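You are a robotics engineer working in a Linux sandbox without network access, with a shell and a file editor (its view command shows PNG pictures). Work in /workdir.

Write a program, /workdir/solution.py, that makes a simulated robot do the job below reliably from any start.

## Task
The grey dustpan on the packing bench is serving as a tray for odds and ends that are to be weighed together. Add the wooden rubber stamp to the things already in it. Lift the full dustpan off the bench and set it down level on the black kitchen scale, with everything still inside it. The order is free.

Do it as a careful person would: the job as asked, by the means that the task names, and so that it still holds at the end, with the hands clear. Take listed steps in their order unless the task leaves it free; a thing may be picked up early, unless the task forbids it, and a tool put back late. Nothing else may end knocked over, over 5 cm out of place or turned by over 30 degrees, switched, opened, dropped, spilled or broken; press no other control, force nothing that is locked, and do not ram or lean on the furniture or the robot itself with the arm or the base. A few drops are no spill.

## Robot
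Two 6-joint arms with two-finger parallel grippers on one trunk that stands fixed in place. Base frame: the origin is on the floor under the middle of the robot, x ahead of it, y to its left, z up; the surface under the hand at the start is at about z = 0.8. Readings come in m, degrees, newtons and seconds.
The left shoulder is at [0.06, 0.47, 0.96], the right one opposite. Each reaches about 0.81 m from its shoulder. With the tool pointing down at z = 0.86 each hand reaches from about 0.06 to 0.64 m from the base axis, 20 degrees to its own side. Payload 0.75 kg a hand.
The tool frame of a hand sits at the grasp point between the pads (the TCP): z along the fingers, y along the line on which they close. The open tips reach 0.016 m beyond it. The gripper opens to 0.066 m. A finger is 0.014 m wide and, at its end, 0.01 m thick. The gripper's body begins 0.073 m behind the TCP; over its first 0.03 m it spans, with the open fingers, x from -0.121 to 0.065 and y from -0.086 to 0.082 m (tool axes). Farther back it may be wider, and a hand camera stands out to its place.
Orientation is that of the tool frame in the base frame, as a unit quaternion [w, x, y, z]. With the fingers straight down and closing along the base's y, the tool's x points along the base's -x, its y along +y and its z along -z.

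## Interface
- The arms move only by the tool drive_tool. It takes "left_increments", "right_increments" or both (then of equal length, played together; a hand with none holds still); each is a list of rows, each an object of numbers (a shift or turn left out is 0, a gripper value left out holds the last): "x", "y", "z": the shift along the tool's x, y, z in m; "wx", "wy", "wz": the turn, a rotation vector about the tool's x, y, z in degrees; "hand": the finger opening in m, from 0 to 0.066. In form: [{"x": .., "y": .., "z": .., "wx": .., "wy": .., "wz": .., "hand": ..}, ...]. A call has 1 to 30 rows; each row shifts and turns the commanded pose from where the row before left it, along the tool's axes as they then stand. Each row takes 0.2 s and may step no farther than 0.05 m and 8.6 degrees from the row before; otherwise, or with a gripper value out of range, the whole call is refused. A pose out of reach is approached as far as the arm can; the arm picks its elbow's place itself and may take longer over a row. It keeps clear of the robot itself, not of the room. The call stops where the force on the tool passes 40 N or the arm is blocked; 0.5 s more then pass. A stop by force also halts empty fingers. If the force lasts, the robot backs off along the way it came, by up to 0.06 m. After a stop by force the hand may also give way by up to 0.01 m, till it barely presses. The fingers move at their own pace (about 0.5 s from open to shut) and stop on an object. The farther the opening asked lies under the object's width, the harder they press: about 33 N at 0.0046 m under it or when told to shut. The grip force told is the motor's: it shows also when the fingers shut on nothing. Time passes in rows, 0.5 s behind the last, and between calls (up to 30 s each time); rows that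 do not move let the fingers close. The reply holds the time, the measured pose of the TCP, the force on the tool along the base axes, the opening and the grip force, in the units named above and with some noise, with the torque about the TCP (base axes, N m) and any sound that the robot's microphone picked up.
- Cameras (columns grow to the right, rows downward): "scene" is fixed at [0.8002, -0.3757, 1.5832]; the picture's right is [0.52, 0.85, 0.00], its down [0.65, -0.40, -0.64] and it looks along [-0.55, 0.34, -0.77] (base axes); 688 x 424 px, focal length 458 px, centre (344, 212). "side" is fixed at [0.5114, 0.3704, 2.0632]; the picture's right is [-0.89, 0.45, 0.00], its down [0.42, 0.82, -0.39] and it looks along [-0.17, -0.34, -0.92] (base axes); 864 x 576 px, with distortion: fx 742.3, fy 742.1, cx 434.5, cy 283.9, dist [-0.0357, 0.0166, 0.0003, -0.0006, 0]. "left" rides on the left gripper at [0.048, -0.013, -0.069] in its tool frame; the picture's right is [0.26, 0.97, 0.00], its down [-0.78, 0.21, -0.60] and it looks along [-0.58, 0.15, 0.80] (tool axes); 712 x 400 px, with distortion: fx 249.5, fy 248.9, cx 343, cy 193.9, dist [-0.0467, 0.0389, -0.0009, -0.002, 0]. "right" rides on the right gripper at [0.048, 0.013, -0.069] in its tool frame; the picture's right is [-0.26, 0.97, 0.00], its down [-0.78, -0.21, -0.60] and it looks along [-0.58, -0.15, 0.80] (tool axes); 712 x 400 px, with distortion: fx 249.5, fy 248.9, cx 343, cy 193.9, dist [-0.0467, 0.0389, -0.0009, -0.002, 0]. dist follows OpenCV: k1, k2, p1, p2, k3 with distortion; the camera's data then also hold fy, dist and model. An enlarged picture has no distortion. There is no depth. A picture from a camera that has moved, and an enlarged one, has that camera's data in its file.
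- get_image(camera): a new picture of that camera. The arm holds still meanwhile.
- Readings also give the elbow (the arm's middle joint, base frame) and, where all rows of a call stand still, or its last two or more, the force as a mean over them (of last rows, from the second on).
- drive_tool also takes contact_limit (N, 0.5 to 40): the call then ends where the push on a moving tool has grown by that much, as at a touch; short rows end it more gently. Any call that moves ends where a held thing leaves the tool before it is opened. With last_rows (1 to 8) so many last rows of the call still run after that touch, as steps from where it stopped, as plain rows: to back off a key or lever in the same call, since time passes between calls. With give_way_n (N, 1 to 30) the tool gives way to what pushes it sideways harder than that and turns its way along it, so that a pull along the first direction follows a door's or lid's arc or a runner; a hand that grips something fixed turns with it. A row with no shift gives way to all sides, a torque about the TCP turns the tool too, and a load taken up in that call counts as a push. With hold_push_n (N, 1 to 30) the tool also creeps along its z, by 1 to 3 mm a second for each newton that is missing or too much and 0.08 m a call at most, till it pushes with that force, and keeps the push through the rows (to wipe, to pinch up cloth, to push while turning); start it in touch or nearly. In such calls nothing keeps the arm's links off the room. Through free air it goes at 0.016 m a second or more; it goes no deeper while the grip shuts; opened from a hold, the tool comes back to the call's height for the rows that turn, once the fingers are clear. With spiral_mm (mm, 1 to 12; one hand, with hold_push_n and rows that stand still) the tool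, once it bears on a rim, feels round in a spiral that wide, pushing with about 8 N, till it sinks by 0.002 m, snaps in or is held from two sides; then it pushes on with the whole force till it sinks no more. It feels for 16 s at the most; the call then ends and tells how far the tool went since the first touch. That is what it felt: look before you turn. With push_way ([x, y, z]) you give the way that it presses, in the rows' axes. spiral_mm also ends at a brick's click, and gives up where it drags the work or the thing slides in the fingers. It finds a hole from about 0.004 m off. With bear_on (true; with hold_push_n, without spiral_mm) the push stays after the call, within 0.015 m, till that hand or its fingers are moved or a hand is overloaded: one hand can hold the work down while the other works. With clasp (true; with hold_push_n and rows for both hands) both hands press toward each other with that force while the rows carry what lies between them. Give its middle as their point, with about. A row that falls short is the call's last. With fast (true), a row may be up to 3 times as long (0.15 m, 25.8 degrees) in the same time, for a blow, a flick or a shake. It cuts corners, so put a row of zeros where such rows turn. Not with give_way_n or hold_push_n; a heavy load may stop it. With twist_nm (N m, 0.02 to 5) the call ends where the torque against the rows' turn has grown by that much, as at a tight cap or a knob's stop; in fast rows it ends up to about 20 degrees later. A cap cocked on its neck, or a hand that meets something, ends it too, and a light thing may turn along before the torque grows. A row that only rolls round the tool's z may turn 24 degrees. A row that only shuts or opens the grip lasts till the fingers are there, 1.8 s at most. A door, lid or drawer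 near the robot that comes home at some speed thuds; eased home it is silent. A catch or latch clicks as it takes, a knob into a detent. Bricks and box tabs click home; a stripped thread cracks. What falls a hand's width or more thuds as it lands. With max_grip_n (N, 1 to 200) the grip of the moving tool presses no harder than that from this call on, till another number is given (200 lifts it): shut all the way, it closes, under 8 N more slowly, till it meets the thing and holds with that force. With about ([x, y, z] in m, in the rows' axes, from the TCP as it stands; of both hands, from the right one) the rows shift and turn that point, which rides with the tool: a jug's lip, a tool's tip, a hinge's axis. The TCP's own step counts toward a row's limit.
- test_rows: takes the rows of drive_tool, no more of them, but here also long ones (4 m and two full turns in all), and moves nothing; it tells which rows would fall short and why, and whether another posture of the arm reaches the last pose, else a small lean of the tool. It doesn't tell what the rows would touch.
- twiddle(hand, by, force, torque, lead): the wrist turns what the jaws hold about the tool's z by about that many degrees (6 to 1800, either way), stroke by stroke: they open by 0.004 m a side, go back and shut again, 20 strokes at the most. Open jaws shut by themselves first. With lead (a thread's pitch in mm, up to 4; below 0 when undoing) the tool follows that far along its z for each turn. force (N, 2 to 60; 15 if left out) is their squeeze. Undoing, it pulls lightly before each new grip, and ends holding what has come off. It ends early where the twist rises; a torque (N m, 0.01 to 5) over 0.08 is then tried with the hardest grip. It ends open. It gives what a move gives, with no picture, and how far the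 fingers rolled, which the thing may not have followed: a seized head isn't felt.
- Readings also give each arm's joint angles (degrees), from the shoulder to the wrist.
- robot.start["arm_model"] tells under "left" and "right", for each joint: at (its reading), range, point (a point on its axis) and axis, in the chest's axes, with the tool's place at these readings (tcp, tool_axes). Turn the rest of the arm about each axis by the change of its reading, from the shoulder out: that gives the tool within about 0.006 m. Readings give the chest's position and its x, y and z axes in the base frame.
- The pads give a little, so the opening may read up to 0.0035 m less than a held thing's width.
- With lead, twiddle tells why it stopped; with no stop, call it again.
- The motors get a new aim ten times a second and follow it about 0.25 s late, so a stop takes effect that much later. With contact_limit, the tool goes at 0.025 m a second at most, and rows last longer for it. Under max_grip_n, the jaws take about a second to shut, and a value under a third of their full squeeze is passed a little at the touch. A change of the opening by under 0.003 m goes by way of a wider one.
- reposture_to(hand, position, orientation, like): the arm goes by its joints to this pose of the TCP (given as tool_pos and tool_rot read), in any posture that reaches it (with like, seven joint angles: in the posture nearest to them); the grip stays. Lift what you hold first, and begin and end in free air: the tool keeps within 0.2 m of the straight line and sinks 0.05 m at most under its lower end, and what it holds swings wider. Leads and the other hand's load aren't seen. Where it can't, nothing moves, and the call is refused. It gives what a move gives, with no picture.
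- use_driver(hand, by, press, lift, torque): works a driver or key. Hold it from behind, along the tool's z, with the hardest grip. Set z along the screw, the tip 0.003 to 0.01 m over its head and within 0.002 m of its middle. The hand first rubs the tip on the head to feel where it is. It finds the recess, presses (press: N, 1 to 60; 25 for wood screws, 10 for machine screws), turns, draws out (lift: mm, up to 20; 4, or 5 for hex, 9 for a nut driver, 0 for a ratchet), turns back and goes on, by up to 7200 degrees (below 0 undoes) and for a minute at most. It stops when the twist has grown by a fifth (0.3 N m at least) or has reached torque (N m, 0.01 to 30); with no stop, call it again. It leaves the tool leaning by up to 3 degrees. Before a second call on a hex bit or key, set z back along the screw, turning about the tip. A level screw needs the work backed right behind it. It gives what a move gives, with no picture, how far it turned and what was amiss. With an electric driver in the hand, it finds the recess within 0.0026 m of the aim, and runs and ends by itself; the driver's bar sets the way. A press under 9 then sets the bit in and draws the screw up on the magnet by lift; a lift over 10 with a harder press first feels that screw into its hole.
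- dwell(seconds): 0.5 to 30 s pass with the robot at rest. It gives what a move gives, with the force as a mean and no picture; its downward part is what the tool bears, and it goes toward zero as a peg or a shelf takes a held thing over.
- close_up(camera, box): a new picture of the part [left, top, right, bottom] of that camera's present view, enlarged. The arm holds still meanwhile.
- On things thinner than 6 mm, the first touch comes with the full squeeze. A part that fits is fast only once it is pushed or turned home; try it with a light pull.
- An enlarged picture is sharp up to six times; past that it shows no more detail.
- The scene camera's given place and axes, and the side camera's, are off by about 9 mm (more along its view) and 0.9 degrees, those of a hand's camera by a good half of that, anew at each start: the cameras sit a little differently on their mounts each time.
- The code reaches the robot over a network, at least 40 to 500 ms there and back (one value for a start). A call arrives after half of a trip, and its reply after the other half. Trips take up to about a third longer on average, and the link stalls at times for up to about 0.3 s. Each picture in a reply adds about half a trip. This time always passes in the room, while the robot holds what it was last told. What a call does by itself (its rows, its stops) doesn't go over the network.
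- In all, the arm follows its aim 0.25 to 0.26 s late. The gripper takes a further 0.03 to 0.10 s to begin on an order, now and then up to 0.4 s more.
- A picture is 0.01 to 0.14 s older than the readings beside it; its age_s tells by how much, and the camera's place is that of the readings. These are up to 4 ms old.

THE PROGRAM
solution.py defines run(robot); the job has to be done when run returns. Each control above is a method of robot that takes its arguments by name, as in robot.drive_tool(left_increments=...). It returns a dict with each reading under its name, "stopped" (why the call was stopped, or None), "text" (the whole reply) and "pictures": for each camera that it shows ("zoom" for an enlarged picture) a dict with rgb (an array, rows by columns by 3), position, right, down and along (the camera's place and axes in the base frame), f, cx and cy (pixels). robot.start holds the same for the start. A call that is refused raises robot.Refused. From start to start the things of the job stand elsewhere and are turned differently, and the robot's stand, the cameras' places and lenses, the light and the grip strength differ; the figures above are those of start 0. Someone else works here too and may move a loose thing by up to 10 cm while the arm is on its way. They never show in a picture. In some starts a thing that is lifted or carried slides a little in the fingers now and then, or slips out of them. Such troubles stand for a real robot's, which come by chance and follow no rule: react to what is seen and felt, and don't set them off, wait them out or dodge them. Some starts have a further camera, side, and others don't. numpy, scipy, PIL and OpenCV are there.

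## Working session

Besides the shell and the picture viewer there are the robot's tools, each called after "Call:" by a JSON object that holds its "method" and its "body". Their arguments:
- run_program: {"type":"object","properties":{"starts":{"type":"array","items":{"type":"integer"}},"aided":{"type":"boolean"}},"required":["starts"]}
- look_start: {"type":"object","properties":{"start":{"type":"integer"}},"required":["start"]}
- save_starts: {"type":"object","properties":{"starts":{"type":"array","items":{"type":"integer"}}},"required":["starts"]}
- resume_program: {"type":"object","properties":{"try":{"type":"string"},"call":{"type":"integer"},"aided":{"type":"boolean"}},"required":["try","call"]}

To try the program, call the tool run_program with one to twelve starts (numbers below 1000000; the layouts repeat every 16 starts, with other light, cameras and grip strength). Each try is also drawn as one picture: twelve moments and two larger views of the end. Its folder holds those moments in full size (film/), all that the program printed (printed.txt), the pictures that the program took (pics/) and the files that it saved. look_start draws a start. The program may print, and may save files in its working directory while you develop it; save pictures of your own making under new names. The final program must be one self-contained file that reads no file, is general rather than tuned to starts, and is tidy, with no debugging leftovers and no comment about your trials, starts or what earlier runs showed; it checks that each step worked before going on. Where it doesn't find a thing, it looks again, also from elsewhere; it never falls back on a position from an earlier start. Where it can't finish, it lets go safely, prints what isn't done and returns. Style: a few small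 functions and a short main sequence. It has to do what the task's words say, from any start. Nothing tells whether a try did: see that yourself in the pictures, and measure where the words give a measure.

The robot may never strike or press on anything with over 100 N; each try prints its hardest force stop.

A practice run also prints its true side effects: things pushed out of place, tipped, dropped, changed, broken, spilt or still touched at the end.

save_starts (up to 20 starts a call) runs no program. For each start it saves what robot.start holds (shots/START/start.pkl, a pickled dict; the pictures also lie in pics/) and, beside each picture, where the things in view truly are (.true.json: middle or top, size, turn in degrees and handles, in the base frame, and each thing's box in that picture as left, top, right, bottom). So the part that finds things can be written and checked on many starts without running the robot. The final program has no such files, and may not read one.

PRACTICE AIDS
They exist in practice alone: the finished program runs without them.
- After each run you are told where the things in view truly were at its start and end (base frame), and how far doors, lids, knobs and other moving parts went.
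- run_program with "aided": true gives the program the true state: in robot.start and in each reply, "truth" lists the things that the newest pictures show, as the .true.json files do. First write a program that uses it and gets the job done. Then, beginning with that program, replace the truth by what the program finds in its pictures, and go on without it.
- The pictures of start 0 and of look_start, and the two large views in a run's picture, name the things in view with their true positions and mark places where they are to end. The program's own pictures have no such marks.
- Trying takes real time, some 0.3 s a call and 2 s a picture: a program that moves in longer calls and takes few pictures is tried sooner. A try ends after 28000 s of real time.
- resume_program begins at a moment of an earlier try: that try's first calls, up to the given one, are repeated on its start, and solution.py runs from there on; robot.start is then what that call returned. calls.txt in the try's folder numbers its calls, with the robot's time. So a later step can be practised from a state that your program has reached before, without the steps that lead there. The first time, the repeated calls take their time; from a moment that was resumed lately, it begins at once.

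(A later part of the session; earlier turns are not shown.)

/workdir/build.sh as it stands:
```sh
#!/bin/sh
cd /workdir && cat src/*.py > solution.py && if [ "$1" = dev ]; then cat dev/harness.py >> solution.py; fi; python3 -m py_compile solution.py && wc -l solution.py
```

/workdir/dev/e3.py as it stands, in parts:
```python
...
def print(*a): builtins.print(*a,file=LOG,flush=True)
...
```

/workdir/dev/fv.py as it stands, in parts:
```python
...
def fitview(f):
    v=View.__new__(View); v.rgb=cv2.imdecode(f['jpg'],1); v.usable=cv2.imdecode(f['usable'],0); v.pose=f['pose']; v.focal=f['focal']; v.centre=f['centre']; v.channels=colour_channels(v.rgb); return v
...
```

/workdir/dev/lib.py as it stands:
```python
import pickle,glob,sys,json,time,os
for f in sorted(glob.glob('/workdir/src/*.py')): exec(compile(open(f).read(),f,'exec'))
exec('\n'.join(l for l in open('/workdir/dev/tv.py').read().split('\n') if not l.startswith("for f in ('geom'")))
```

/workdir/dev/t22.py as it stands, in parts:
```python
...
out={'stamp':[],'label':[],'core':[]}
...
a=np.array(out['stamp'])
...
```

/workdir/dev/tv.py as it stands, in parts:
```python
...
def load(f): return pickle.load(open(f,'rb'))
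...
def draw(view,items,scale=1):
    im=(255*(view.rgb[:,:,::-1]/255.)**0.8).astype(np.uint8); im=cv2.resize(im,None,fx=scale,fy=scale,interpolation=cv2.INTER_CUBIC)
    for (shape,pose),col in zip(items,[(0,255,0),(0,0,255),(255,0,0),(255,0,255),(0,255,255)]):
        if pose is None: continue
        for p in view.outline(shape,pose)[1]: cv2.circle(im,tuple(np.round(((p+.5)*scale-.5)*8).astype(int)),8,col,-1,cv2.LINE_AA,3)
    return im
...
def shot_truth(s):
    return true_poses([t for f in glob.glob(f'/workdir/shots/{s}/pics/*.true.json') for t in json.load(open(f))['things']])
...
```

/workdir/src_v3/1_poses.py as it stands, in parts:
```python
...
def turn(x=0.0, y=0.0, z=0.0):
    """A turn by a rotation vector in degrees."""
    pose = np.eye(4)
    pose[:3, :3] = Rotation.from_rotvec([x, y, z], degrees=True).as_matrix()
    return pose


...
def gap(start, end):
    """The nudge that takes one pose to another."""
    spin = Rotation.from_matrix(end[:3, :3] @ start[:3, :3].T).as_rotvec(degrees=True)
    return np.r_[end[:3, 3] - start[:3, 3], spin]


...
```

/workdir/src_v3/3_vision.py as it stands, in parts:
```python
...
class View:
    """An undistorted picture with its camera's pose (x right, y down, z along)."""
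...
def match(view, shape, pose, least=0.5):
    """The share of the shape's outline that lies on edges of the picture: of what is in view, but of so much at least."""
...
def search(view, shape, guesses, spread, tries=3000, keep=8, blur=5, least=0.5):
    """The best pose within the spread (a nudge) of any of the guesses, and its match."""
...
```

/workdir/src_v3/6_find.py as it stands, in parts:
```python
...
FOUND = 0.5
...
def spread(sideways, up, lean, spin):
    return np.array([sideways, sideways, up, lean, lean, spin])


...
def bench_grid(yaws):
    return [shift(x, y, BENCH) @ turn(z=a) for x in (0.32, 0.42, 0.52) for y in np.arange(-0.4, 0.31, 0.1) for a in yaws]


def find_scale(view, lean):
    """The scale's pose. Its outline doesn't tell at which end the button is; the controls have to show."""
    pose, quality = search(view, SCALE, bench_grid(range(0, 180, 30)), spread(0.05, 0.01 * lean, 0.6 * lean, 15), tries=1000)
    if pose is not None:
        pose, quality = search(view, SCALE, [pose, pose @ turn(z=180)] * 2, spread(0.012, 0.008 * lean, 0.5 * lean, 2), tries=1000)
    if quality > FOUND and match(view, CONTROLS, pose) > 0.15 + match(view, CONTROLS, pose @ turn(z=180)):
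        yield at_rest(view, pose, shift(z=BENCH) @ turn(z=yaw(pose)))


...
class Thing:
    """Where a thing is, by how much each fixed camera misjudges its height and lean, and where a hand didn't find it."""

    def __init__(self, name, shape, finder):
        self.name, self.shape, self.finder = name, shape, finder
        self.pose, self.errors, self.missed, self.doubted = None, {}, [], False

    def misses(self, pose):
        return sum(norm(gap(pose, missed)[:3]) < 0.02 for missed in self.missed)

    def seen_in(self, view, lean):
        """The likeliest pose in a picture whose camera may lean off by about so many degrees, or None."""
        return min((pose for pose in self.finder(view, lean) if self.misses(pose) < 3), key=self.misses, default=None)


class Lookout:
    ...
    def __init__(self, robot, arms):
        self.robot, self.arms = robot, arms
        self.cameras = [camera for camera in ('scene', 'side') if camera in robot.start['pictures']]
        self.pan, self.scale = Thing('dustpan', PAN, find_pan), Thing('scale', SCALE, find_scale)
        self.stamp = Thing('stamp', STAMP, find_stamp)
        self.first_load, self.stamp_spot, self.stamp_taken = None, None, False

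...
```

View /workdir/pics/a.png

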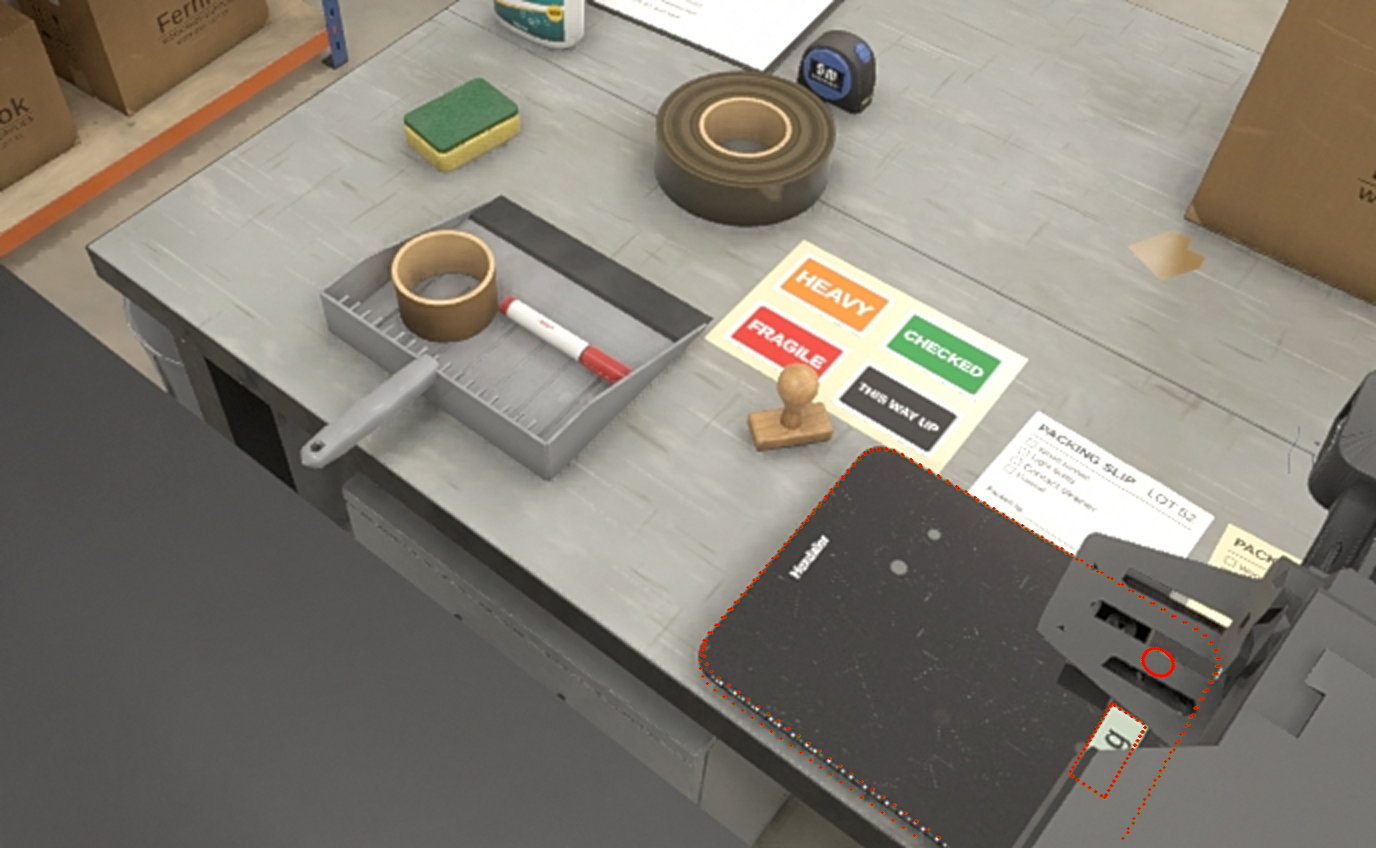

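```bash
cd /workdir; cat > dev/t52.py <<'E'
exec(open('/workdir/dev/lib.py').read())
def picview(p):
    j=json.load(open(p[:-4]+'.json')); j['rgb']=cv2.imread(p)[:,:,::-1].copy(); return View(j)
def f(p): return '(%.0f %.0f %.0f | %.1f %.1f %.1f)' % (*(p[:3, 3] * 1e3), *gap(np.eye(4), p)[3:])
d='/workdir/runs/032_start2010/pics/'; ims=[]
for p in sorted(glob.glob(d+'*_zoom.json')):
    j=json.load(open(p)); n=int(p[-13:-10])
    if n<50: continue
    print(p[-13:],j['position'][0],j['f'])
    if abs(j['f']-642.2)<1:
        view=picview(p[:-5]+'.png'); lean=1
        pose, quality = search(view, SCALE, bench_grid(range(0, 180, 30)), spread(0.05, 0.01 * lean, 0.6 * lean, 15), tries=1000); print('   ',f(pose),quality); p0=pose
        pose, quality = search(view, SCALE, [pose, pose @ turn(z=180)] * 2, spread(0.012, 0.008 * lean, 0.5 * lean, 2), tries=1000); print('   ',f(pose),quality)
        print('   ',match(view, CONTROLS, pose) ,match(view, CONTROLS, pose @ turn(z=180)))
        ims.append(draw(view,[(SCALE,pose)],1))
cv2.imwrite('/workdir/pics/a.png',np.hstack(ims[:2]))
E
python3 dev/t52.py
```

```text
050_zoom.json -0.0987 1116.3
051_zoom.json -0.0987 1061.7
052_zoom.json -0.0987 1116.3
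053_zoom.json -0.0987 1731.0
060_zoom.json -0.0987 1116.3
072_zoom.json -0.0987 1121.5
076_zoom.json -0.0987 1085.8
077_zoom.json -0.0987 1061.7
079_zoom.json -0.0987 1057.0
081_zoom.json -0.0987 1061.7
083_zoom.json -0.0987 1029.7
084_zoom.json -0.0987 1061.7
087_zoom.json -0.0987 999.5
088_zoom.json -0.0987 1061.7
090_zoom.json -0.0987 963.2
091_zoom.json -0.0987 1061.7
092_zoom.json -0.0987 642.2
    (367 -352 816 | 0.1 -0.2 0.3) 0.4556019303036659
    (367 -352 816 | 0.5 0.4 -179.6) 0.46615988219037124
    0.08866840710539863 0.01140047373887685
095_zoom.json -0.0987 933.1
096_zoom.json -0.0987 1061.7
097_zoom.json -0.0987 642.2
    (372 -348 811 | 0.1 0.2 2.1) 0.49067619364395226
    (371 -349 813 | -0.4 0.3 -177.7) 0.5515166419353292
    0.28765777856810537 0.02134554907084626
099_zoom.json -0.0987 1061.7
101_zoom.json -0.0987 933.1
105_zoom.json -0.0987 856.2
108_zoom.json -0.0987 862.4
110_zoom.json -0.0987 838.2
113_zoom.json -0.0987 878.3
115_zoom.json -0.0987 967.1
127_zoom.json -0.0987 1020.9
128_zoom.json -0.0987 1047.7
130_zoom.json -0.0987 1029.7
131_zoom.json -0.0987 1439.1
132_zoom.json -0.0987 1029.7
```

View /workdir/pics/a.png

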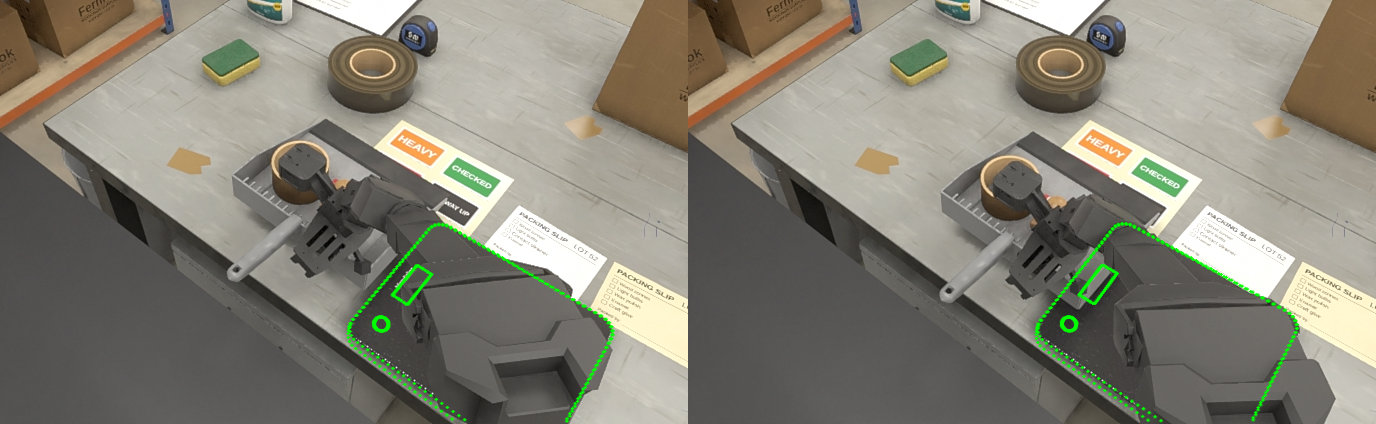

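```bash
cd /workdir; sed -n 1,12p dev/fv.py; cat > dev/t53.py <<'E'
exec(open('/workdir/dev/fv.py').read().split("if __name__")[0])
from multiprocessing import Pool
import re
def job(d):
    if not os.path.exists(d+'/fits.pkl'): return []
    s=int(re.search(r'\d+$',d).group()); T=shot_truth(s%16)['scale']; out=[]; seen=set()
    try: F=load(d+'/fits.pkl')
    except Exception: return []
    for f in F:
        if f['shape']!='scale' or f['call'] in seen or abs(f['spread'][0]-0.05)>1e-9: continue
        seen.add(f['call']); v=fitview(f)
        pose,q=search(v,SCALE,[T]*2,spread(0.03,0.012,0.8 if f['tag'] in('scene','side') else 5,3),tries=1000)
        if pose is None: continue
        other,q2=search(v,SCALE,[pose@turn(z=180)]*2,spread(0.012,0.008,0.5,2),tries=1000)
        if other is None: continue
        out.append((d[14:],f['call'],f['tag'],q,q2,match(v,CONTROLS,pose),match(v,CONTROLS,pose@turn(z=180)),match(v,CONTROLS,other),match(v,CONTROLS,other@turn(z=180))))
    return out
if __name__=='__main__':
    R=sum(Pool(2).map(job,[d for d in sorted(glob.glob('/workdir/runs/0*_start*')) if int(os.path.basename(d)[:3])>=13]),[])
    for nm,sel in (('first',[r for r in R if r[1]<16]),('later',[r for r in R if r[1]>=16])):
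        print(nm,len(sel)); A=np.array([r[5:] for r in sel]); print(np.percentile(A,[0,2,5,25,50,75,95,98,100],axis=0).T)
        for r in sorted(sel,key=lambda r:r[5]-r[7])[:14]: print(*r[:3],'q %.2f %.2f | right fit: %.2f vs %.2f | wrong fit: %.2f vs %.2f'%r[3:])
E
time python3 dev/t53.py
```

```text
exec(open('/workdir/dev/lib.py').read())
SH=dict(pan=PAN,scale=SCALE,stamp=STAMP,display=CONTROLS)
def fitview(f):
    v=View.__new__(View); v.rgb=cv2.imdecode(f['jpg'],1); v.usable=cv2.imdecode(f['usable'],0); v.pose=f['pose']; v.focal=f['focal']; v.centre=f['centre']; v.channels=colour_channels(v.rgb); return v
if __name__=='__main__':
    F=load(f'/workdir/runs/{sys.argv[1]}/fits.pkl'); calls=[int(c) for c in sys.argv[2:]]
    ims=[]
    for c in calls:
        f=[f for f in F if f['call']==c][-1]; v=fitview(f)
        im=draw(v,[(SH.get(f['shape'],FINGERS),f['fit'])]); im[v.usable==0]=im[v.usable==0]//2+np.array([60,0,0],np.uint8)
        cv2.putText(im,f"{c} {f['shape']} {f['q']:.2f}",(5,25),0,0.8,(0,255,255),2); ims.append(im)
    n=2 if len(ims)<=4 else 3
first 87
[[0.2517 0.2961 0.3882 0.8334 0.8562 0.876  0.9102 0.9221 0.9237]
 [0.1009 0.1309 0.1504 0.1875 0.2269 0.2842 0.332  0.356  0.3704]
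 [0.0768 0.1177 0.1336 0.1861 0.2235 0.2922 0.3499 0.3727 0.3797]
 [0.2524 0.2953 0.3872 0.7512 0.8349 0.8566 0.9033 0.9084 0.9152]]
030_start329 5 scene q 0.65 0.65 | right fit: 0.25 vs 0.29 | wrong fit: 0.31 vs 0.25
029_start329 5 scene q 0.65 0.65 | right fit: 0.25 vs 0.28 | wrong fit: 0.29 vs 0.25
030_start327 5 scene q 0.67 0.64 | right fit: 0.33 vs 0.21 | wrong fit: 0.21 vs 0.33
026_start1011 5 scene q 0.60 0.57 | right fit: 0.31 vs 0.19 | wrong fit: 0.19 vs 0.31
027_start1011 5 scene q 0.60 0.57 | right fit: 0.31 vs 0.19 | wrong fit: 0.18 vs 0.31
021_start203 5 scene q 0.72 0.67 | right fit: 0.55 vs 0.33 | wrong fit: 0.34 vs 0.55
013_start46 5 scene q 0.72 0.65 | right fit: 0.56 vs 0.25 | wrong fit: 0.25 vs 0.56
022_start216 5 scene q 0.65 0.57 | right fit: 0.52 vs 0.18 | wrong fit: 0.18 vs 0.52
014_start101 5 scene q 0.58 0.54 | right fit: 0.55 vs 0.16 | wrong fit: 0.16 vs 0.55
013_start32 5 scene q 0.54 0.45 | right fit: 0.53 vs 0.10 | wrong fit: 0.10 vs 0.54
022_start205 5 scene q 0.80 0.71 | right fit: 0.82 vs 0.37 | wrong fit: 0.38 vs 0.81
027_start10 5 scene q 0.71 0.61 | right fit: 0.72 vs 0.27 | wrong fit: 0.27 vs 0.72
019_start145 5 scene q 0.83 0.73 | right fit: 0.85 vs 0.36 | wrong fit: 0.38 vs 0.85
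014_start107 5 scene q 0.81 0.72 | right fit: 0.85 vs 0.35 | wrong fit: 0.37 vs 0.85
later 6
[[0.4701 0.4759 0.4846 0.5286 0.6866 0.8531 0.8818 0.8869 0.8903]
 [0.0806 0.0827 0.0858 0.1046 0.1599 0.2247 0.2338 0.2344 0.2347]
 [0.1026 0.103  0.1036 0.1075 0.1371 0.1997 0.2145 0.215  0.2154]
 [0.443  0.4431 0.4433 0.4459 0.5532 0.7239 0.7481 0.7484 0.7486]]
013_start32 82 scene q 0.51 0.45 | right fit: 0.47 vs 0.11 | wrong fit: 0.11 vs 0.45
013_start32 70 scene q 0.51 0.44 | right fit: 0.53 vs 0.10 | wrong fit: 0.11 vs 0.44
013_start32 65 scene q 0.51 0.43 | right fit: 0.53 vs 0.08 | wrong fit: 0.10 vs 0.44
019_start138 89 scene q 0.79 0.69 | right fit: 0.84 vs 0.23 | wrong fit: 0.22 vs 0.75
020_start138 94 scene q 0.79 0.69 | right fit: 0.86 vs 0.23 | wrong fit: 0.21 vs 0.75
019_start140 133 scene q 0.77 0.61 | right fit: 0.89 vs 0.21 | wrong fit: 0.16 vs 0.66
real	0m42.650s
user	0m50.732s
sys	0m15.650s
```

```bash
cd /workdir; python3 - <<'E'
p='src/6_find.py'; s=open(p).read()
s=s.replace("""    if quality > FOUND and match(view, CONTROLS, pose) > 0.15 + match(view, CONTROLS, pose @ turn(z=180)):
""","""    if quality > FOUND and match(view, CONTROLS, pose) > max(0.45, 0.15 + match(view, CONTROLS, pose @ turn(z=180))):
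""")
s=s.replace("""    def __init__(self, name, shape, finder):
        self.name, self.shape, self.finder = name, shape, finder
""","""    def __init__(self, name, shape, finder, most_turn):
        self.name, self.shape, self.finder, self.most_turn = name, shape, finder, most_turn
""")
s=s.replace('''    def seen_in(self, view, lean):
        """The likeliest pose in a picture whose camera may lean off by about so many degrees, or None."""
        return min((pose for pose in self.finder(view, lean) if self.misses(pose) < 3), key=self.misses, default=None)
''','''    def may_have(self, pose):
        """Whether a pose is neither one where the thing was missed again and again, nor turned more than a push would turn it."""
        return self.misses(pose) < 3 and (self.pose is None or abs(gap(self.pose, pose)[5]) <= self.most_turn)

    def seen_in(self, view, lean):
        """The likeliest pose in a picture whose camera may lean off by about so many degrees, or None."""
        return min(filter(self.may_have, self.finder(view, lean)), key=self.misses, default=None)
''')
s=s.replace("""Thing('dustpan', PAN, find_pan), Thing('scale', SCALE, find_scale)
        self.stamp = Thing('stamp', STAMP, find_stamp)""","""Thing('dustpan', PAN, find_pan, 60), Thing('scale', SCALE, find_scale, 60)
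        self.stamp = Thing('stamp', STAMP, find_stamp, 180)""")
open(p,'w').write(s)
E
diff -r src src_v3; python3 - <<'E'
import cv2,numpy as np,glob
ims=[]
for s in (2004,2005,2011,2000,2009,2008):
    p=sorted(glob.glob(f'/workdir/runs/032_start{s}/pics/*_zoom.png'))[-1]; im=cv2.imread(p); im=cv2.resize(im,(500,330)); cv2.putText(im,str(s),(5,25),0,0.8,(0,255,255),2); ims.append(im)
cv2.imwrite('/workdir/pics/a.png',np.vstack([np.hstack(ims[:3]),np.hstack(ims[3:])]))
E
```

```text
diff -r src/6_find.py src_v3/6_find.py
47c47
<     if quality > FOUND and match(view, CONTROLS, pose) > max(0.45, 0.15 + match(view, CONTROLS, pose @ turn(z=180))):
---
>     if quality > FOUND and match(view, CONTROLS, pose) > 0.15 + match(view, CONTROLS, pose @ turn(z=180)):
88,89c88,89
<     def __init__(self, name, shape, finder, most_turn):
<         self.name, self.shape, self.finder, self.most_turn = name, shape, finder, most_turn
---
>     def __init__(self, name, shape, finder):
>         self.name, self.shape, self.finder = name, shape, finder
95,98d94
<     def may_have(self, pose):
<         """Whether a pose is neither one where the thing was missed again and again, nor turned more than a push would turn it."""
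<         return self.misses(pose) < 3 and (self.pose is None or abs(gap(self.pose, pose)[5]) <= self.most_turn)
< 
101c97
<         return min(filter(self.may_have, self.finder(view, lean)), key=self.misses, default=None)
---
>         return min((pose for pose in self.finder(view, lean) if self.misses(pose) < 3), key=self.misses, default=None)
110,111c106,107
<         self.pan, self.scale = Thing('dustpan', PAN, find_pan, 60), Thing('scale', SCALE, find_scale, 60)
<         self.stamp = Thing('stamp', STAMP, find_stamp, 180)
---
>         self.pan, self.scale = Thing('dustpan', PAN, find_pan), Thing('scale', SCALE, find_scale)
>         self.stamp = Thing('stamp', STAMP, find_stamp)
```

View /workdir/pics/a.png

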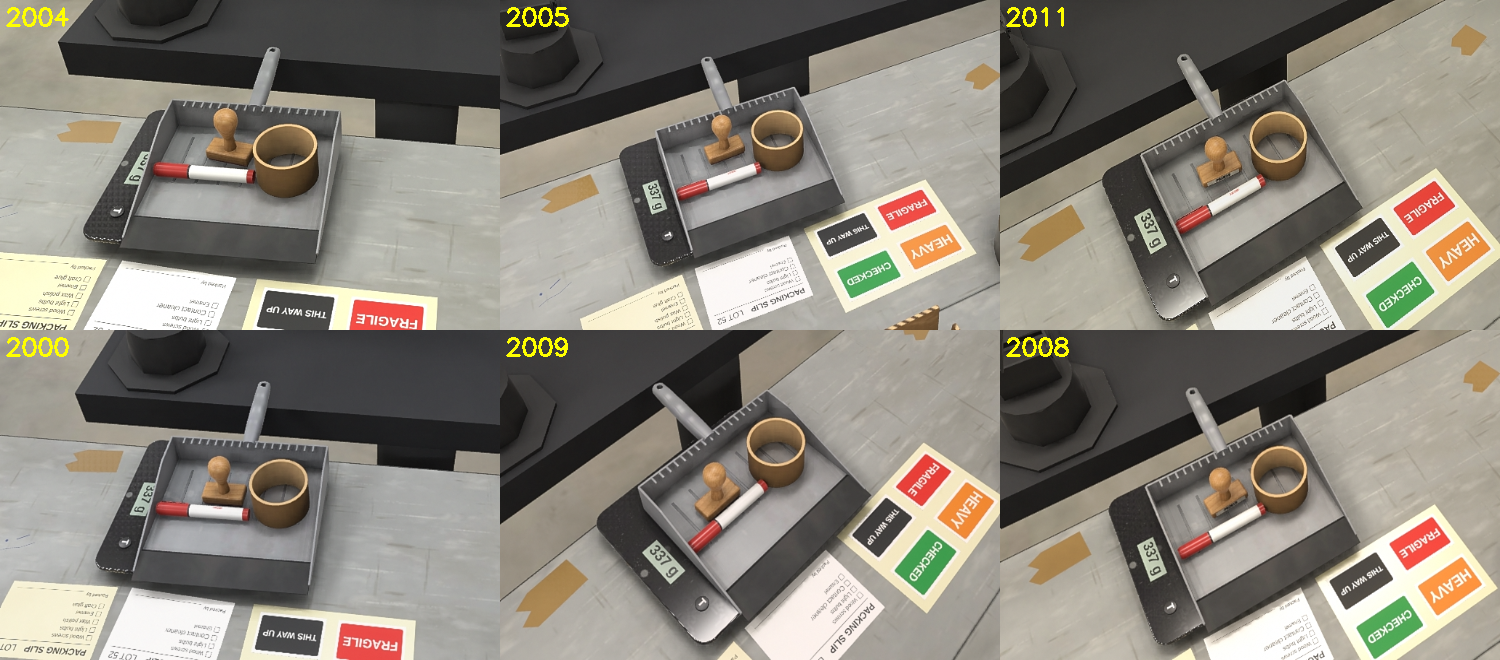

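```bash
cd /workdir; ./build.sh; rm -rf src_v4; cp -r src src_v4; cp solution.py solution_clean_v4.py
```

```text
980 solution.py
```

Call:
{"method": "run_program", "body": {"starts": [2010,2012,2013,2014,2015,2016,2017,2018,2019,2020,2021,2022]}}

```text
start 2010: the program ran to its end; ended at 244 s after 135 calls; force stops 0; side effects: none; picture: runs/033_start2010/film.png
truly, at the start (base frame, m): rubber stamp middle [0.472, -0.15, 0.839], turned 140.0 degrees; dustpan top [0.4, 0.087, 0.805], turned 0.0 degrees; dustpan middle [0.362, 0.087, 0.832], turned 0.0 degrees; kitchen scale pan top [0.375, -0.332, 0.824], turned 0.0 degrees; empty tape core middle [0.4, 0.148, 0.828], turned -90.0 degrees; marker pen middle [0.425, 0.037, 0.813], turned -90.0 degrees; kitchen scale middle [0.375, -0.35, 0.812], turned 0.0 degrees; kitchen scale tare button middle [0.453, -0.456, 0.825], slid to -0.0 (shut 0.0, open 0.002); packing slip middle [0.56, -0.362, 0.8]; this way up label middle [0.548, -0.203, 0.801], turned -90.0 degrees; packing slip middle [0.56, -0.525, 0.8]; fragile label middle [0.548, -0.097, 0.801], turned -90.0 degrees; checked label middle [0.621, -0.203, 0.801], turned -90.0 degrees; label backing sheet middle [0.585, -0.15, 0.8], turned -90.0 degrees; sponge middle [0.57, 0.29, 0.816]; heavy label middle [0.621, -0.097, 0.801], turned -90.0 degrees
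truly, at the end (base frame, m): rubber stamp middle [0.387, -0.343, 0.867], turned 73.0 degrees; dustpan top [0.398, -0.313, 0.829], turned -5.0 degrees; dustpan middle [0.36, -0.31, 0.856], turned -5.0 degrees; kitchen scale pan top [0.375, -0.332, 0.824], turned 0.0 degrees; marker pen middle [0.411, -0.366, 0.836], turned -98.0 degrees; kitchen scale middle [0.375, -0.35, 0.812], turned 0.0 degrees; kitchen scale tare button middle [0.453, -0.456, 0.825], slid to -0.0 (shut 0.0, open 0.002); empty tape core middle [0.402, -0.253, 0.852], turned -95.0 degrees
truly, parts that move: kitchen scale tare button slides from 0 (shut) to 2 (open) mm: -0 at the start, -0 to -0 on the way, -0 at the end; top desk pedestal drawer slides from 0 (shut) to 455 (open) mm: 0 at the start, 0 to 0 on the way, 0 at the end
Done: the dustpan is on the scale, with the stamp and its other things in it.

start 2012: the program ran to its end; ended at 180 s after 126 calls; force stops 0; side effects: none; picture: runs/033_start2012/film.png
truly, at the start (base frame, m): rubber stamp middle [0.481, -0.05, 0.839], turned -86.0 degrees; dustpan top [0.4, 0.137, 0.805], turned 0.0 degrees; dustpan middle [0.362, 0.137, 0.832], turned 0.0 degrees; kitchen scale pan top [0.375, -0.282, 0.824], turned 0.0 degrees; empty tape core middle [0.4, 0.197, 0.828], turned -90.0 degrees; marker pen middle [0.425, 0.087, 0.813], turned -90.0 degrees; kitchen scale middle [0.375, -0.3, 0.812], turned 0.0 degrees; kitchen scale tare button middle [0.453, -0.406, 0.825], slid to -0.0 (shut 0.0, open 0.002); this way up label middle [0.548, -0.153, 0.801], turned -90.0 degrees; fragile label middle [0.548, -0.047, 0.801], turned -90.0 degrees; packing slip middle [0.56, -0.312, 0.8]; label backing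 sheet middle [0.585, -0.1, 0.8], turned -90.0 degrees; checked label middle [0.621, -0.153, 0.801], turned -90.0 degrees
truly, at the end (base frame, m): rubber stamp middle [0.348, -0.283, 0.867], turned -85.0 degrees; dustpan top [0.369, -0.258, 0.829], turned -1.0 degrees; dustpan middle [0.332, -0.257, 0.856], turned -1.0 degrees; kitchen scale pan top [0.375, -0.282, 0.824], turned 0.0 degrees; marker pen middle [0.394, -0.308, 0.837], turned -91.0 degrees; kitchen scale tare button middle [0.453, -0.406, 0.825], slid to -0.0 (shut 0.0, open 0.002); kitchen scale middle [0.375, -0.3, 0.812], turned 0.0 degrees; empty tape core middle [0.369, -0.197, 0.852], turned -91.0 degrees
truly, parts that move: kitchen scale tare button slides from 0 (shut) to 2 (open) mm: -0 at the start, -0 to -0 on the way, -0 at the end; top desk pedestal drawer slides from 0 (shut) to 455 (open) mm: 0 at the start, 0 to 0 on the way, 0 at the end
Done: the dustpan is on the scale, with the stamp and its other things in it.

start 2013: the program ran to its end; ended at 178 s after 127 calls; force stops 0; side effects: none; picture: runs/033_start2013/film.png
truly, at the start (base frame, m): rubber stamp middle [0.468, -0.076, 0.839], turned 114.0 degrees; dustpan top [0.4, 0.137, 0.805], turned 0.0 degrees; dustpan middle [0.362, 0.137, 0.832], turned 0.0 degrees; kitchen scale pan top [0.375, -0.282, 0.824], turned 0.0 degrees; kitchen scale middle [0.375, -0.3, 0.812], turned 0.0 degrees; this way up label middle [0.548, -0.153, 0.801], turned -90.0 degrees; kitchen scale tare button middle [0.453, -0.406, 0.825], slid to -0.0 (shut 0.0, open 0.002); empty tape core middle [0.4, 0.197, 0.828], turned -90.0 degrees; marker pen middle [0.425, 0.087, 0.813], turned -90.0 degrees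; packing slip middle [0.56, -0.312, 0.8]; fragile label middle [0.548, -0.047, 0.801], turned -90.0 degrees; label backing sheet middle [0.585, -0.1, 0.8], turned -90.0 degrees; checked label middle [0.621, -0.153, 0.801], turned -90.0 degrees; heavy label middle [0.621, -0.047, 0.801], turned -90.0 degrees; packing slip middle [0.56, -0.475, 0.8]
truly, at the end (base frame, m): rubber stamp middle [0.357, -0.295, 0.867], turned 84.0 degrees; dustpan top [0.376, -0.258, 0.829], turned -1.0 degrees; dustpan middle [0.338, -0.257, 0.856], turned -1.0 degrees; kitchen scale pan top [0.375, -0.282, 0.824], turned 0.0 degrees; marker pen middle [0.399, -0.308, 0.837], turned -91.0 degrees; kitchen scale tare button middle [0.453, -0.406, 0.825], slid to -0.0 (shut 0.0, open 0.002); kitchen scale middle [0.375, -0.3, 0.812], turned 0.0 degrees; empty tape core middle [0.377, -0.197, 0.852], turned -90.0 degrees
truly, parts that move: kitchen scale tare button slides from 0 (shut) to 2 (open) mm: -0 at the start, -0 to -0 on the way, -0 at the end; top desk pedestal drawer slides from 0 (shut) to 455 (open) mm: 0 at the start, 0 to 0 on the way, 0 at the end
Done: the dustpan is on the scale, with the stamp and its other things in it.

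start 2014: the program ran to its end; ended at 237 s after 132 calls; force stops 0; side effects: none; picture: runs/033_start2014/film.png
truly, at the start (base frame, m): rubber stamp middle [0.427, -0.045, 0.839], turned -162.0 degrees; dustpan top [0.4, 0.137, 0.805], turned 0.0 degrees; dustpan middle [0.362, 0.137, 0.832], turned 0.0 degrees; kitchen scale pan top [0.375, -0.282, 0.824], turned 0.0 degrees; empty tape core middle [0.4, 0.197, 0.828], turned -90.0 degrees; marker pen middle [0.425, 0.087, 0.813], turned -90.0 degrees; kitchen scale middle [0.375, -0.3, 0.812], turned 0.0 degrees; kitchen scale tare button middle [0.453, -0.406, 0.825], slid to -0.0 (shut 0.0, open 0.002); this way up label middle [0.548, -0.153, 0.801], turned -90.0 degrees; fragile label middle [0.548, -0.047, 0.801], turned -90.0 degrees; packing slip middle [0.56, -0.312, 0.8]
truly, at the end (base frame, m): rubber stamp middle [0.372, -0.297, 0.867], turned -107.0 degrees; dustpan top [0.393, -0.256, 0.829], turned -4.0 degrees; dustpan middle [0.355, -0.253, 0.856], turned -4.0 degrees; kitchen scale pan top [0.375, -0.282, 0.824], turned 0.0 degrees; marker pen middle [0.406, -0.307, 0.836], turned -94.0 degrees; kitchen scale tare button middle [0.453, -0.406, 0.825], slid to -0.0 (shut 0.0, open 0.002); kitchen scale middle [0.375, -0.3, 0.812], turned 0.0 degrees; empty tape core middle [0.397, -0.196, 0.852], turned -94.0 degrees
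truly, parts that move: kitchen scale tare button slides from 0 (shut) to 2 (open) mm: -0 at the start, -0 to -0 on the way, -0 at the end; top desk pedestal drawer slides from 0 (shut) to 455 (open) mm: 0 at the start, 0 to 0 on the way, 0 at the end
Done: the dustpan is on the scale, with the stamp and its other things in it.

start 2015: the program ran to its end; ended at 248 s after 135 calls; force stops 0; side effects: none; picture: runs/033_start2015/film.png
truly, at the start (base frame, m): rubber stamp middle [0.428, -0.045, 0.839], turned -38.0 degrees; dustpan top [0.4, 0.187, 0.805], turned 0.0 degrees; dustpan middle [0.362, 0.187, 0.832], turned 0.0 degrees; kitchen scale pan top [0.375, -0.232, 0.824], turned 0.0 degrees; empty tape core middle [0.4, 0.248, 0.828], turned -90.0 degrees; marker pen middle [0.425, 0.137, 0.813], turned -90.0 degrees; kitchen scale middle [0.375, -0.25, 0.812], turned 0.0 degrees; this way up label middle [0.548, -0.103, 0.801], turned -90.0 degrees; fragile label middle [0.548, 0.003, 0.801], turned -90.0 degrees; label backing sheet middle [0.585, -0.05, 0.8], turned -90.0 degrees; kitchen scale tare button middle [0.453, -0.356, 0.825], slid to -0.0 (shut 0.0, open 0.002); sponge middle [0.57, 0.39, 0.816]; packing slip middle [0.56, -0.262, 0.8]; checked label middle [0.621, -0.103, 0.801], turned -90.0 degrees; heavy label middle [0.621, 0.003, 0.801], turned -90.0 degrees; spare tape roll middle [0.705, 0.16, 0.824], turned -90.0 degrees
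truly, at the end (base frame, m): rubber stamp middle [0.35, -0.236, 0.867], turned -106.0 degrees; dustpan top [0.373, -0.209, 0.829], turned 0.0 degrees; dustpan middle [0.335, -0.209, 0.856], turned 0.0 degrees; kitchen scale pan top [0.375, -0.232, 0.824], turned 0.0 degrees; kitchen scale tare button middle [0.453, -0.356, 0.825], slid to -0.0 (shut 0.0, open 0.002); marker pen middle [0.389, -0.259, 0.836], turned -90.0 degrees; kitchen scale middle [0.375, -0.25, 0.812], turned 0.0 degrees; empty tape core middle [0.372, -0.149, 0.852], turned -90.0 degrees
truly, parts that move: kitchen scale tare button slides from 0 (shut) to 2 (open) mm: -0 at the start, -0 to -0 on the way, -0 at the end
Done: the dustpan is on the scale, with the stamp and its other things in it.

start 2016: the program ran to its end; ended at 201 s after 130 calls; force stops 0; side effects: none; picture: runs/033_start2016/film.png
truly, at the start (base frame, m): rubber stamp middle [0.363, -0.114, 0.839], turned -146.0 degrees; dustpan top [0.4, 0.137, 0.805], turned 0.0 degrees; dustpan middle [0.362, 0.137, 0.832], turned 0.0 degrees; kitchen scale pan top [0.375, -0.282, 0.824], turned 0.0 degrees; empty tape core middle [0.4, 0.198, 0.828], turned -90.0 degrees; marker pen middle [0.425, 0.087, 0.813], turned -90.0 degrees; kitchen scale middle [0.375, -0.3, 0.812], turned 0.0 degrees; fragile label middle [0.548, -0.047, 0.801], turned -90.0 degrees; kitchen scale tare button middle [0.453, -0.406, 0.825], slid to -0.0 (shut 0.0, open 0.002); this way up label middle [0.548, -0.153, 0.801], turned -90.0 degrees; sponge middle [0.57, 0.34, 0.816]; label backing sheet middle [0.585, -0.1, 0.8], turned -90.0 degrees; heavy label middle [0.621, -0.047, 0.801], turned -90.0 degrees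; packing slip middle [0.56, -0.312, 0.8]; spare tape roll middle [0.705, 0.11, 0.824], turned -90.0 degrees; checked label middle [0.621, -0.153, 0.801], turned -90.0 degrees
truly, at the end (base frame, m): rubber stamp middle [0.362, -0.3, 0.867], turned -89.0 degrees; dustpan top [0.371, -0.263, 0.829], turned -1.0 degrees; dustpan middle [0.333, -0.263, 0.856], turned -1.0 degrees; kitchen scale pan top [0.375, -0.282, 0.824], turned 0.0 degrees; marker pen middle [0.387, -0.315, 0.836], turned -92.0 degrees; kitchen scale tare button middle [0.453, -0.406, 0.825], slid to -0.0 (shut 0.0, open 0.002); kitchen scale middle [0.375, -0.3, 0.812], turned 0.0 degrees; empty tape core middle [0.372, -0.204, 0.852], turned -92.0 degrees
truly, parts that move: kitchen scale tare button slides from 0 (shut) to 2 (open) mm: -0 at the start, -0 to -0 on the way, -0 at the end
Done: the dustpan is on the scale, with the stamp and its other things in it.

start 2017: the program ran to its end; ended at 185 s after 129 calls; force stops 0; side effects: none; picture: runs/033_start2017/film.png
truly, at the start (base frame, m): rubber stamp middle [0.459, -0.114, 0.839], turned 12.0 degrees; dustpan top [0.4, 0.137, 0.805], turned 0.0 degrees; dustpan middle [0.362, 0.137, 0.832], turned 0.0 degrees; kitchen scale pan top [0.375, -0.282, 0.824], turned 0.0 degrees; empty tape core middle [0.4, 0.198, 0.828], turned -90.0 degrees; marker pen middle [0.425, 0.087, 0.813], turned -90.0 degrees; kitchen scale middle [0.375, -0.3, 0.812], turned 0.0 degrees; fragile label middle [0.548, -0.047, 0.801], turned -90.0 degrees; this way up label middle [0.548, -0.153, 0.801], turned -90.0 degrees; kitchen scale tare button middle [0.453, -0.406, 0.825], slid to -0.0 (shut 0.0, open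 0.002); label backing sheet middle [0.585, -0.1, 0.8], turned -90.0 degrees; sponge middle [0.57, 0.34, 0.816]; packing slip middle [0.56, -0.312, 0.8]; heavy label middle [0.621, -0.047, 0.801], turned -90.0 degrees; checked label middle [0.621, -0.153, 0.801], turned -90.0 degrees; spare tape roll middle [0.705, 0.11, 0.824], turned -90.0 degrees
truly, at the end (base frame, m): rubber stamp middle [0.361, -0.299, 0.867], turned 83.0 degrees; dustpan top [0.38, -0.258, 0.829], turned -1.0 degrees; dustpan middle [0.342, -0.257, 0.856], turned -1.0 degrees; kitchen scale pan top [0.375, -0.282, 0.824], turned 0.0 degrees; marker pen middle [0.396, -0.309, 0.836], turned -91.0 degrees; kitchen scale tare button middle [0.453, -0.406, 0.825], slid to -0.0 (shut 0.0, open 0.002); kitchen scale middle [0.375, -0.3, 0.812], turned 0.0 degrees; empty tape core middle [0.382, -0.198, 0.852], turned -91.0 degrees
truly, parts that move: kitchen scale tare button slides from 0 (shut) to 2 (open) mm: -0 at the start, -0 to -0 on the way, -0 at the end
Done: the dustpan is on the scale, with the stamp and its other things in it.

start 2018: the program ran to its end; ended at 170 s after 101 calls; force stops 0; side effects: none; picture: runs/033_start2018/film.png
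truly, at the start (base frame, m): rubber stamp middle [0.421, -0.145, 0.839], turned -156.0 degrees; dustpan top [0.45, 0.087, 0.805], turned 0.0 degrees; dustpan middle [0.412, 0.087, 0.832], turned 0.0 degrees; kitchen scale pan top [0.425, -0.332, 0.824], turned 0.0 degrees; kitchen scale middle [0.425, -0.35, 0.812], turned 0.0 degrees; empty tape core middle [0.45, 0.148, 0.828], turned -90.0 degrees; marker pen middle [0.475, 0.037, 0.813], turned -90.0 degrees; kitchen scale tare button middle [0.503, -0.456, 0.825], slid to -0.0 (shut 0.0, open 0.002); this way up label middle [0.598, -0.203, 0.801], turned -90.0 degrees; packing slip middle [0.61, -0.362, 0.8]; fragile label middle [0.598, -0.097, 0.801], turned -90.0 degrees; label backing sheet middle [0.635, -0.15, 0.8], turned -90.0 degrees; checked label middle [0.671, -0.203, 0.801], turned -90.0 degrees; heavy label middle [0.671, -0.097, 0.801], turned -90.0 degrees; packing slip middle [0.61, -0.525, 0.8]
truly, at the end (base frame, m): rubber stamp middle [0.409, -0.35, 0.867], turned -81.0 degrees; dustpan top [0.426, -0.313, 0.829], turned -1.0 degrees; dustpan middle [0.388, -0.312, 0.856], turned -1.0 degrees; kitchen scale pan top [0.425, -0.332, 0.824], turned 0.0 degrees; marker pen middle [0.45, -0.363, 0.837], turned -91.0 degrees; kitchen scale middle [0.425, -0.35, 0.812], turned 0.0 degrees; empty tape core middle [0.426, -0.252, 0.852], turned -91.0 degrees; kitchen scale tare button middle [0.503, -0.456, 0.825], slid to -0.0 (shut 0.0, open 0.002)
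truly, parts that move: kitchen scale tare button slides from 0 (shut) to 2 (open) mm: -0 at the start, -0 to -0 on the way, -0 at the end; top desk pedestal drawer slides from 0 (shut) to 455 (open) mm: 0 at the start, 0 to 0 on the way, 0 at the end
Done: the dustpan is on the scale, with the stamp and its other things in it.

start 2019: the program ran to its end; ended at 282 s after 163 calls; force stops 0; side effects: none; picture: runs/033_start2019/film.png
truly, at the start (base frame, m): rubber stamp middle [0.468, -0.102, 0.839], turned 81.0 degrees; dustpan top [0.45, 0.137, 0.805], turned 0.0 degrees; dustpan middle [0.412, 0.137, 0.832], turned 0.0 degrees; kitchen scale pan top [0.425, -0.282, 0.824], turned 0.0 degrees; empty tape core middle [0.45, 0.198, 0.828], turned -90.0 degrees; marker pen middle [0.475, 0.087, 0.813], turned -90.0 degrees; kitchen scale middle [0.425, -0.3, 0.812], turned 0.0 degrees; kitchen scale tare button middle [0.503, -0.406, 0.825], slid to -0.0 (shut 0.0, open 0.002); this way up label middle [0.598, -0.153, 0.801], turned -90.0 degrees; packing slip middle [0.61, -0.312, 0.8]; fragile label middle [0.598, -0.047, 0.801], turned -90.0 degrees; label backing sheet middle [0.635, -0.1, 0.8], turned -90.0 degrees; checked label middle [0.671, -0.153, 0.801], turned -90.0 degrees; heavy label middle [0.671, -0.047, 0.801], turned -90.0 degrees; sponge middle [0.62, 0.34, 0.816]; packing slip middle [0.61, -0.475, 0.8]
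truly, at the end (base frame, m): rubber stamp middle [0.425, -0.29, 0.867], turned 83.0 degrees; dustpan top [0.428, -0.252, 0.829], turned 0.0 degrees; dustpan middle [0.39, -0.252, 0.856], turned 0.0 degrees; kitchen scale pan top [0.425, -0.282, 0.824], turned 0.0 degrees; marker pen middle [0.454, -0.299, 0.837], turned -92.0 degrees; kitchen scale middle [0.425, -0.3, 0.812], turned 0.0 degrees; kitchen scale tare button middle [0.503, -0.406, 0.825], slid to -0.0 (shut 0.0, open 0.002); empty tape core middle [0.432, -0.19, 0.852], turned -90.0 degrees
truly, parts that move: kitchen scale tare button slides from 0 (shut) to 2 (open) mm: -0 at the start, -0 to -0 on the way, -0 at the end; top desk pedestal drawer slides from 0 (shut) to 455 (open) mm: 0 at the start, 0 to 0 on the way, 0 at the end
Looking again, since the dustpan slipped out of the fingers.
Done: the dustpan is on the scale, with the stamp and its other things in it.

start 2020: the program ran to its end; ended at 197 s after 138 calls; force stops 0; side effects: none; picture: runs/033_start2020/film.png
truly, at the start (base frame, m): rubber stamp middle [0.442, 0.011, 0.839], turned -22.0 degrees; dustpan top [0.45, 0.187, 0.805], turned 0.0 degrees; dustpan middle [0.412, 0.187, 0.832], turned 0.0 degrees; kitchen scale pan top [0.425, -0.232, 0.824], turned 0.0 degrees; empty tape core middle [0.45, 0.248, 0.828], turned -90.0 degrees; kitchen scale middle [0.425, -0.25, 0.812], turned 0.0 degrees; marker pen middle [0.475, 0.137, 0.813], turned -90.0 degrees; this way up label middle [0.598, -0.103, 0.801], turned -90.0 degrees; kitchen scale tare button middle [0.503, -0.356, 0.825], slid to -0.0 (shut 0.0, open 0.002); fragile label middle [0.598, 0.003, 0.801], turned -90.0 degrees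; packing slip middle [0.61, -0.262, 0.8]; label backing sheet middle [0.635, -0.05, 0.8], turned -90.0 degrees; sponge middle [0.62, 0.39, 0.816]; checked label middle [0.671, -0.103, 0.801], turned -90.0 degrees; heavy label middle [0.671, 0.003, 0.801], turned -90.0 degrees
truly, at the end (base frame, m): rubber stamp middle [0.38, -0.209, 0.866], turned -96.0 degrees; dustpan top [0.434, -0.206, 0.829], turned 0.0 degrees; dustpan middle [0.396, -0.206, 0.856], turned 0.0 degrees; kitchen scale pan top [0.425, -0.232, 0.824], turned 0.0 degrees; kitchen scale tare button middle [0.503, -0.356, 0.825], slid to -0.0 (shut 0.0, open 0.002); marker pen middle [0.459, -0.257, 0.837], turned -90.0 degrees; kitchen scale middle [0.425, -0.25, 0.812], turned 0.0 degrees
truly, parts that move: kitchen scale tare button slides from 0 (shut) to 2 (open) mm: -0 at the start, -0 to -0 on the way, -0 at the end; top desk pedestal drawer slides from 0 (shut) to 455 (open) mm: 0 at the start, 0 to 0 on the way, 0 at the end
Done: the dustpan is on the scale, with the stamp and its other things in it.

start 2021: the program ran to its end; ended at 194 s after 137 calls; force stops 0; side effects: none; picture: runs/033_start2021/film.png
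truly, at the start (base frame, m): rubber stamp middle [0.454, 0.021, 0.839], turned -12.0 degrees; dustpan top [0.45, 0.187, 0.805], turned 0.0 degrees; dustpan middle [0.412, 0.187, 0.832], turned 0.0 degrees; kitchen scale pan top [0.425, -0.232, 0.824], turned 0.0 degrees; kitchen scale middle [0.425, -0.25, 0.812], turned 0.0 degrees; empty tape core middle [0.45, 0.247, 0.828], turned -90.0 degrees; marker pen middle [0.475, 0.137, 0.813], turned -90.0 degrees; kitchen scale tare button middle [0.503, -0.356, 0.825], slid to -0.0 (shut 0.0, open 0.002); this way up label middle [0.598, -0.103, 0.801], turned -90.0 degrees; packing slip middle [0.61, -0.262, 0.8]; fragile label middle [0.598, 0.003, 0.801], turned -90.0 degrees; label backing sheet middle [0.635, -0.05, 0.8], turned -90.0 degrees; checked label middle [0.671, -0.103, 0.801], turned -90.0 degrees; heavy label middle [0.671, 0.003, 0.801], turned -90.0 degrees
truly, at the end (base frame, m): rubber stamp middle [0.396, -0.236, 0.866], turned -86.0 degrees; dustpan top [0.424, -0.21, 0.829], turned -1.0 degrees; dustpan middle [0.386, -0.209, 0.856], turned -1.0 degrees; kitchen scale pan top [0.425, -0.232, 0.824], turned 0.0 degrees; marker pen middle [0.447, -0.261, 0.837], turned -91.0 degrees; kitchen scale tare button middle [0.503, -0.356, 0.825], slid to -0.0 (shut 0.0, open 0.002); kitchen scale middle [0.425, -0.25, 0.812], turned 0.0 degrees
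truly, parts that move: kitchen scale tare button slides from 0 (shut) to 2 (open) mm: -0 at the start, -0 to -0 on the way, -0 at the end; top desk pedestal drawer slides from 0 (shut) to 455 (open) mm: 0 at the start, 0 to 0 on the way, 0 at the end
Done: the dustpan is on the scale, with the stamp and its other things in it.

start 2022: the program ran to its end; ended at 152 s after 97 calls; force stops 0; side effects: none; picture: runs/033_start2022/film.png
truly, at the start (base frame, m): rubber stamp middle [0.396, -0.109, 0.839], turned -75.0 degrees; dustpan top [0.4, 0.137, 0.805], turned 0.0 degrees; dustpan middle [0.362, 0.137, 0.832], turned 0.0 degrees; kitchen scale pan top [0.375, -0.282, 0.824], turned 0.0 degrees; kitchen scale middle [0.375, -0.3, 0.812], turned 0.0 degrees; marker pen middle [0.425, 0.087, 0.813], turned -90.0 degrees; empty tape core middle [0.4, 0.197, 0.828], turned -90.0 degrees; kitchen scale tare button middle [0.453, -0.406, 0.825], slid to -0.0 (shut 0.0, open 0.002); this way up label middle [0.548, -0.153, 0.801], turned -90.0 degrees; packing slip middle [0.56, -0.312, 0.8]; label backing sheet middle [0.585, -0.1, 0.8], turned -90.0 degrees; fragile label middle [0.548, -0.047, 0.801], turned -90.0 degrees; checked label middle [0.621, -0.153, 0.801], turned -90.0 degrees; packing slip middle [0.56, -0.475, 0.8]; heavy label middle [0.621, -0.047, 0.801], turned -90.0 degrees
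truly, at the end (base frame, m): rubber stamp middle [0.354, -0.301, 0.867], turned -91.0 degrees; dustpan top [0.372, -0.266, 0.829], turned 0.0 degrees; dustpan middle [0.335, -0.266, 0.856], turned 0.0 degrees; kitchen scale pan top [0.375, -0.282, 0.824], turned 0.0 degrees; marker pen middle [0.399, -0.316, 0.837], turned -89.0 degrees; kitchen scale tare button middle [0.453, -0.406, 0.825], slid to -0.0 (shut 0.0, open 0.002); kitchen scale middle [0.375, -0.3, 0.812], turned 0.0 degrees; empty tape core middle [0.372, -0.206, 0.852], turned -90.0 degrees
truly, parts that move: kitchen scale tare button slides from 0 (shut) to 2 (open) mm: -0 at the start, -0 to -0 on the way, -0 at the end; top desk pedestal drawer slides from 0 (shut) to 455 (open) mm: 0 at the start, 0 to 0 on the way, 0 at the end
Done: the dustpan is on the scale, with the stamp and its other things in it.
```

```bash
cd /workdir; ./build.sh dev
```

```text
1074 solution.py
```

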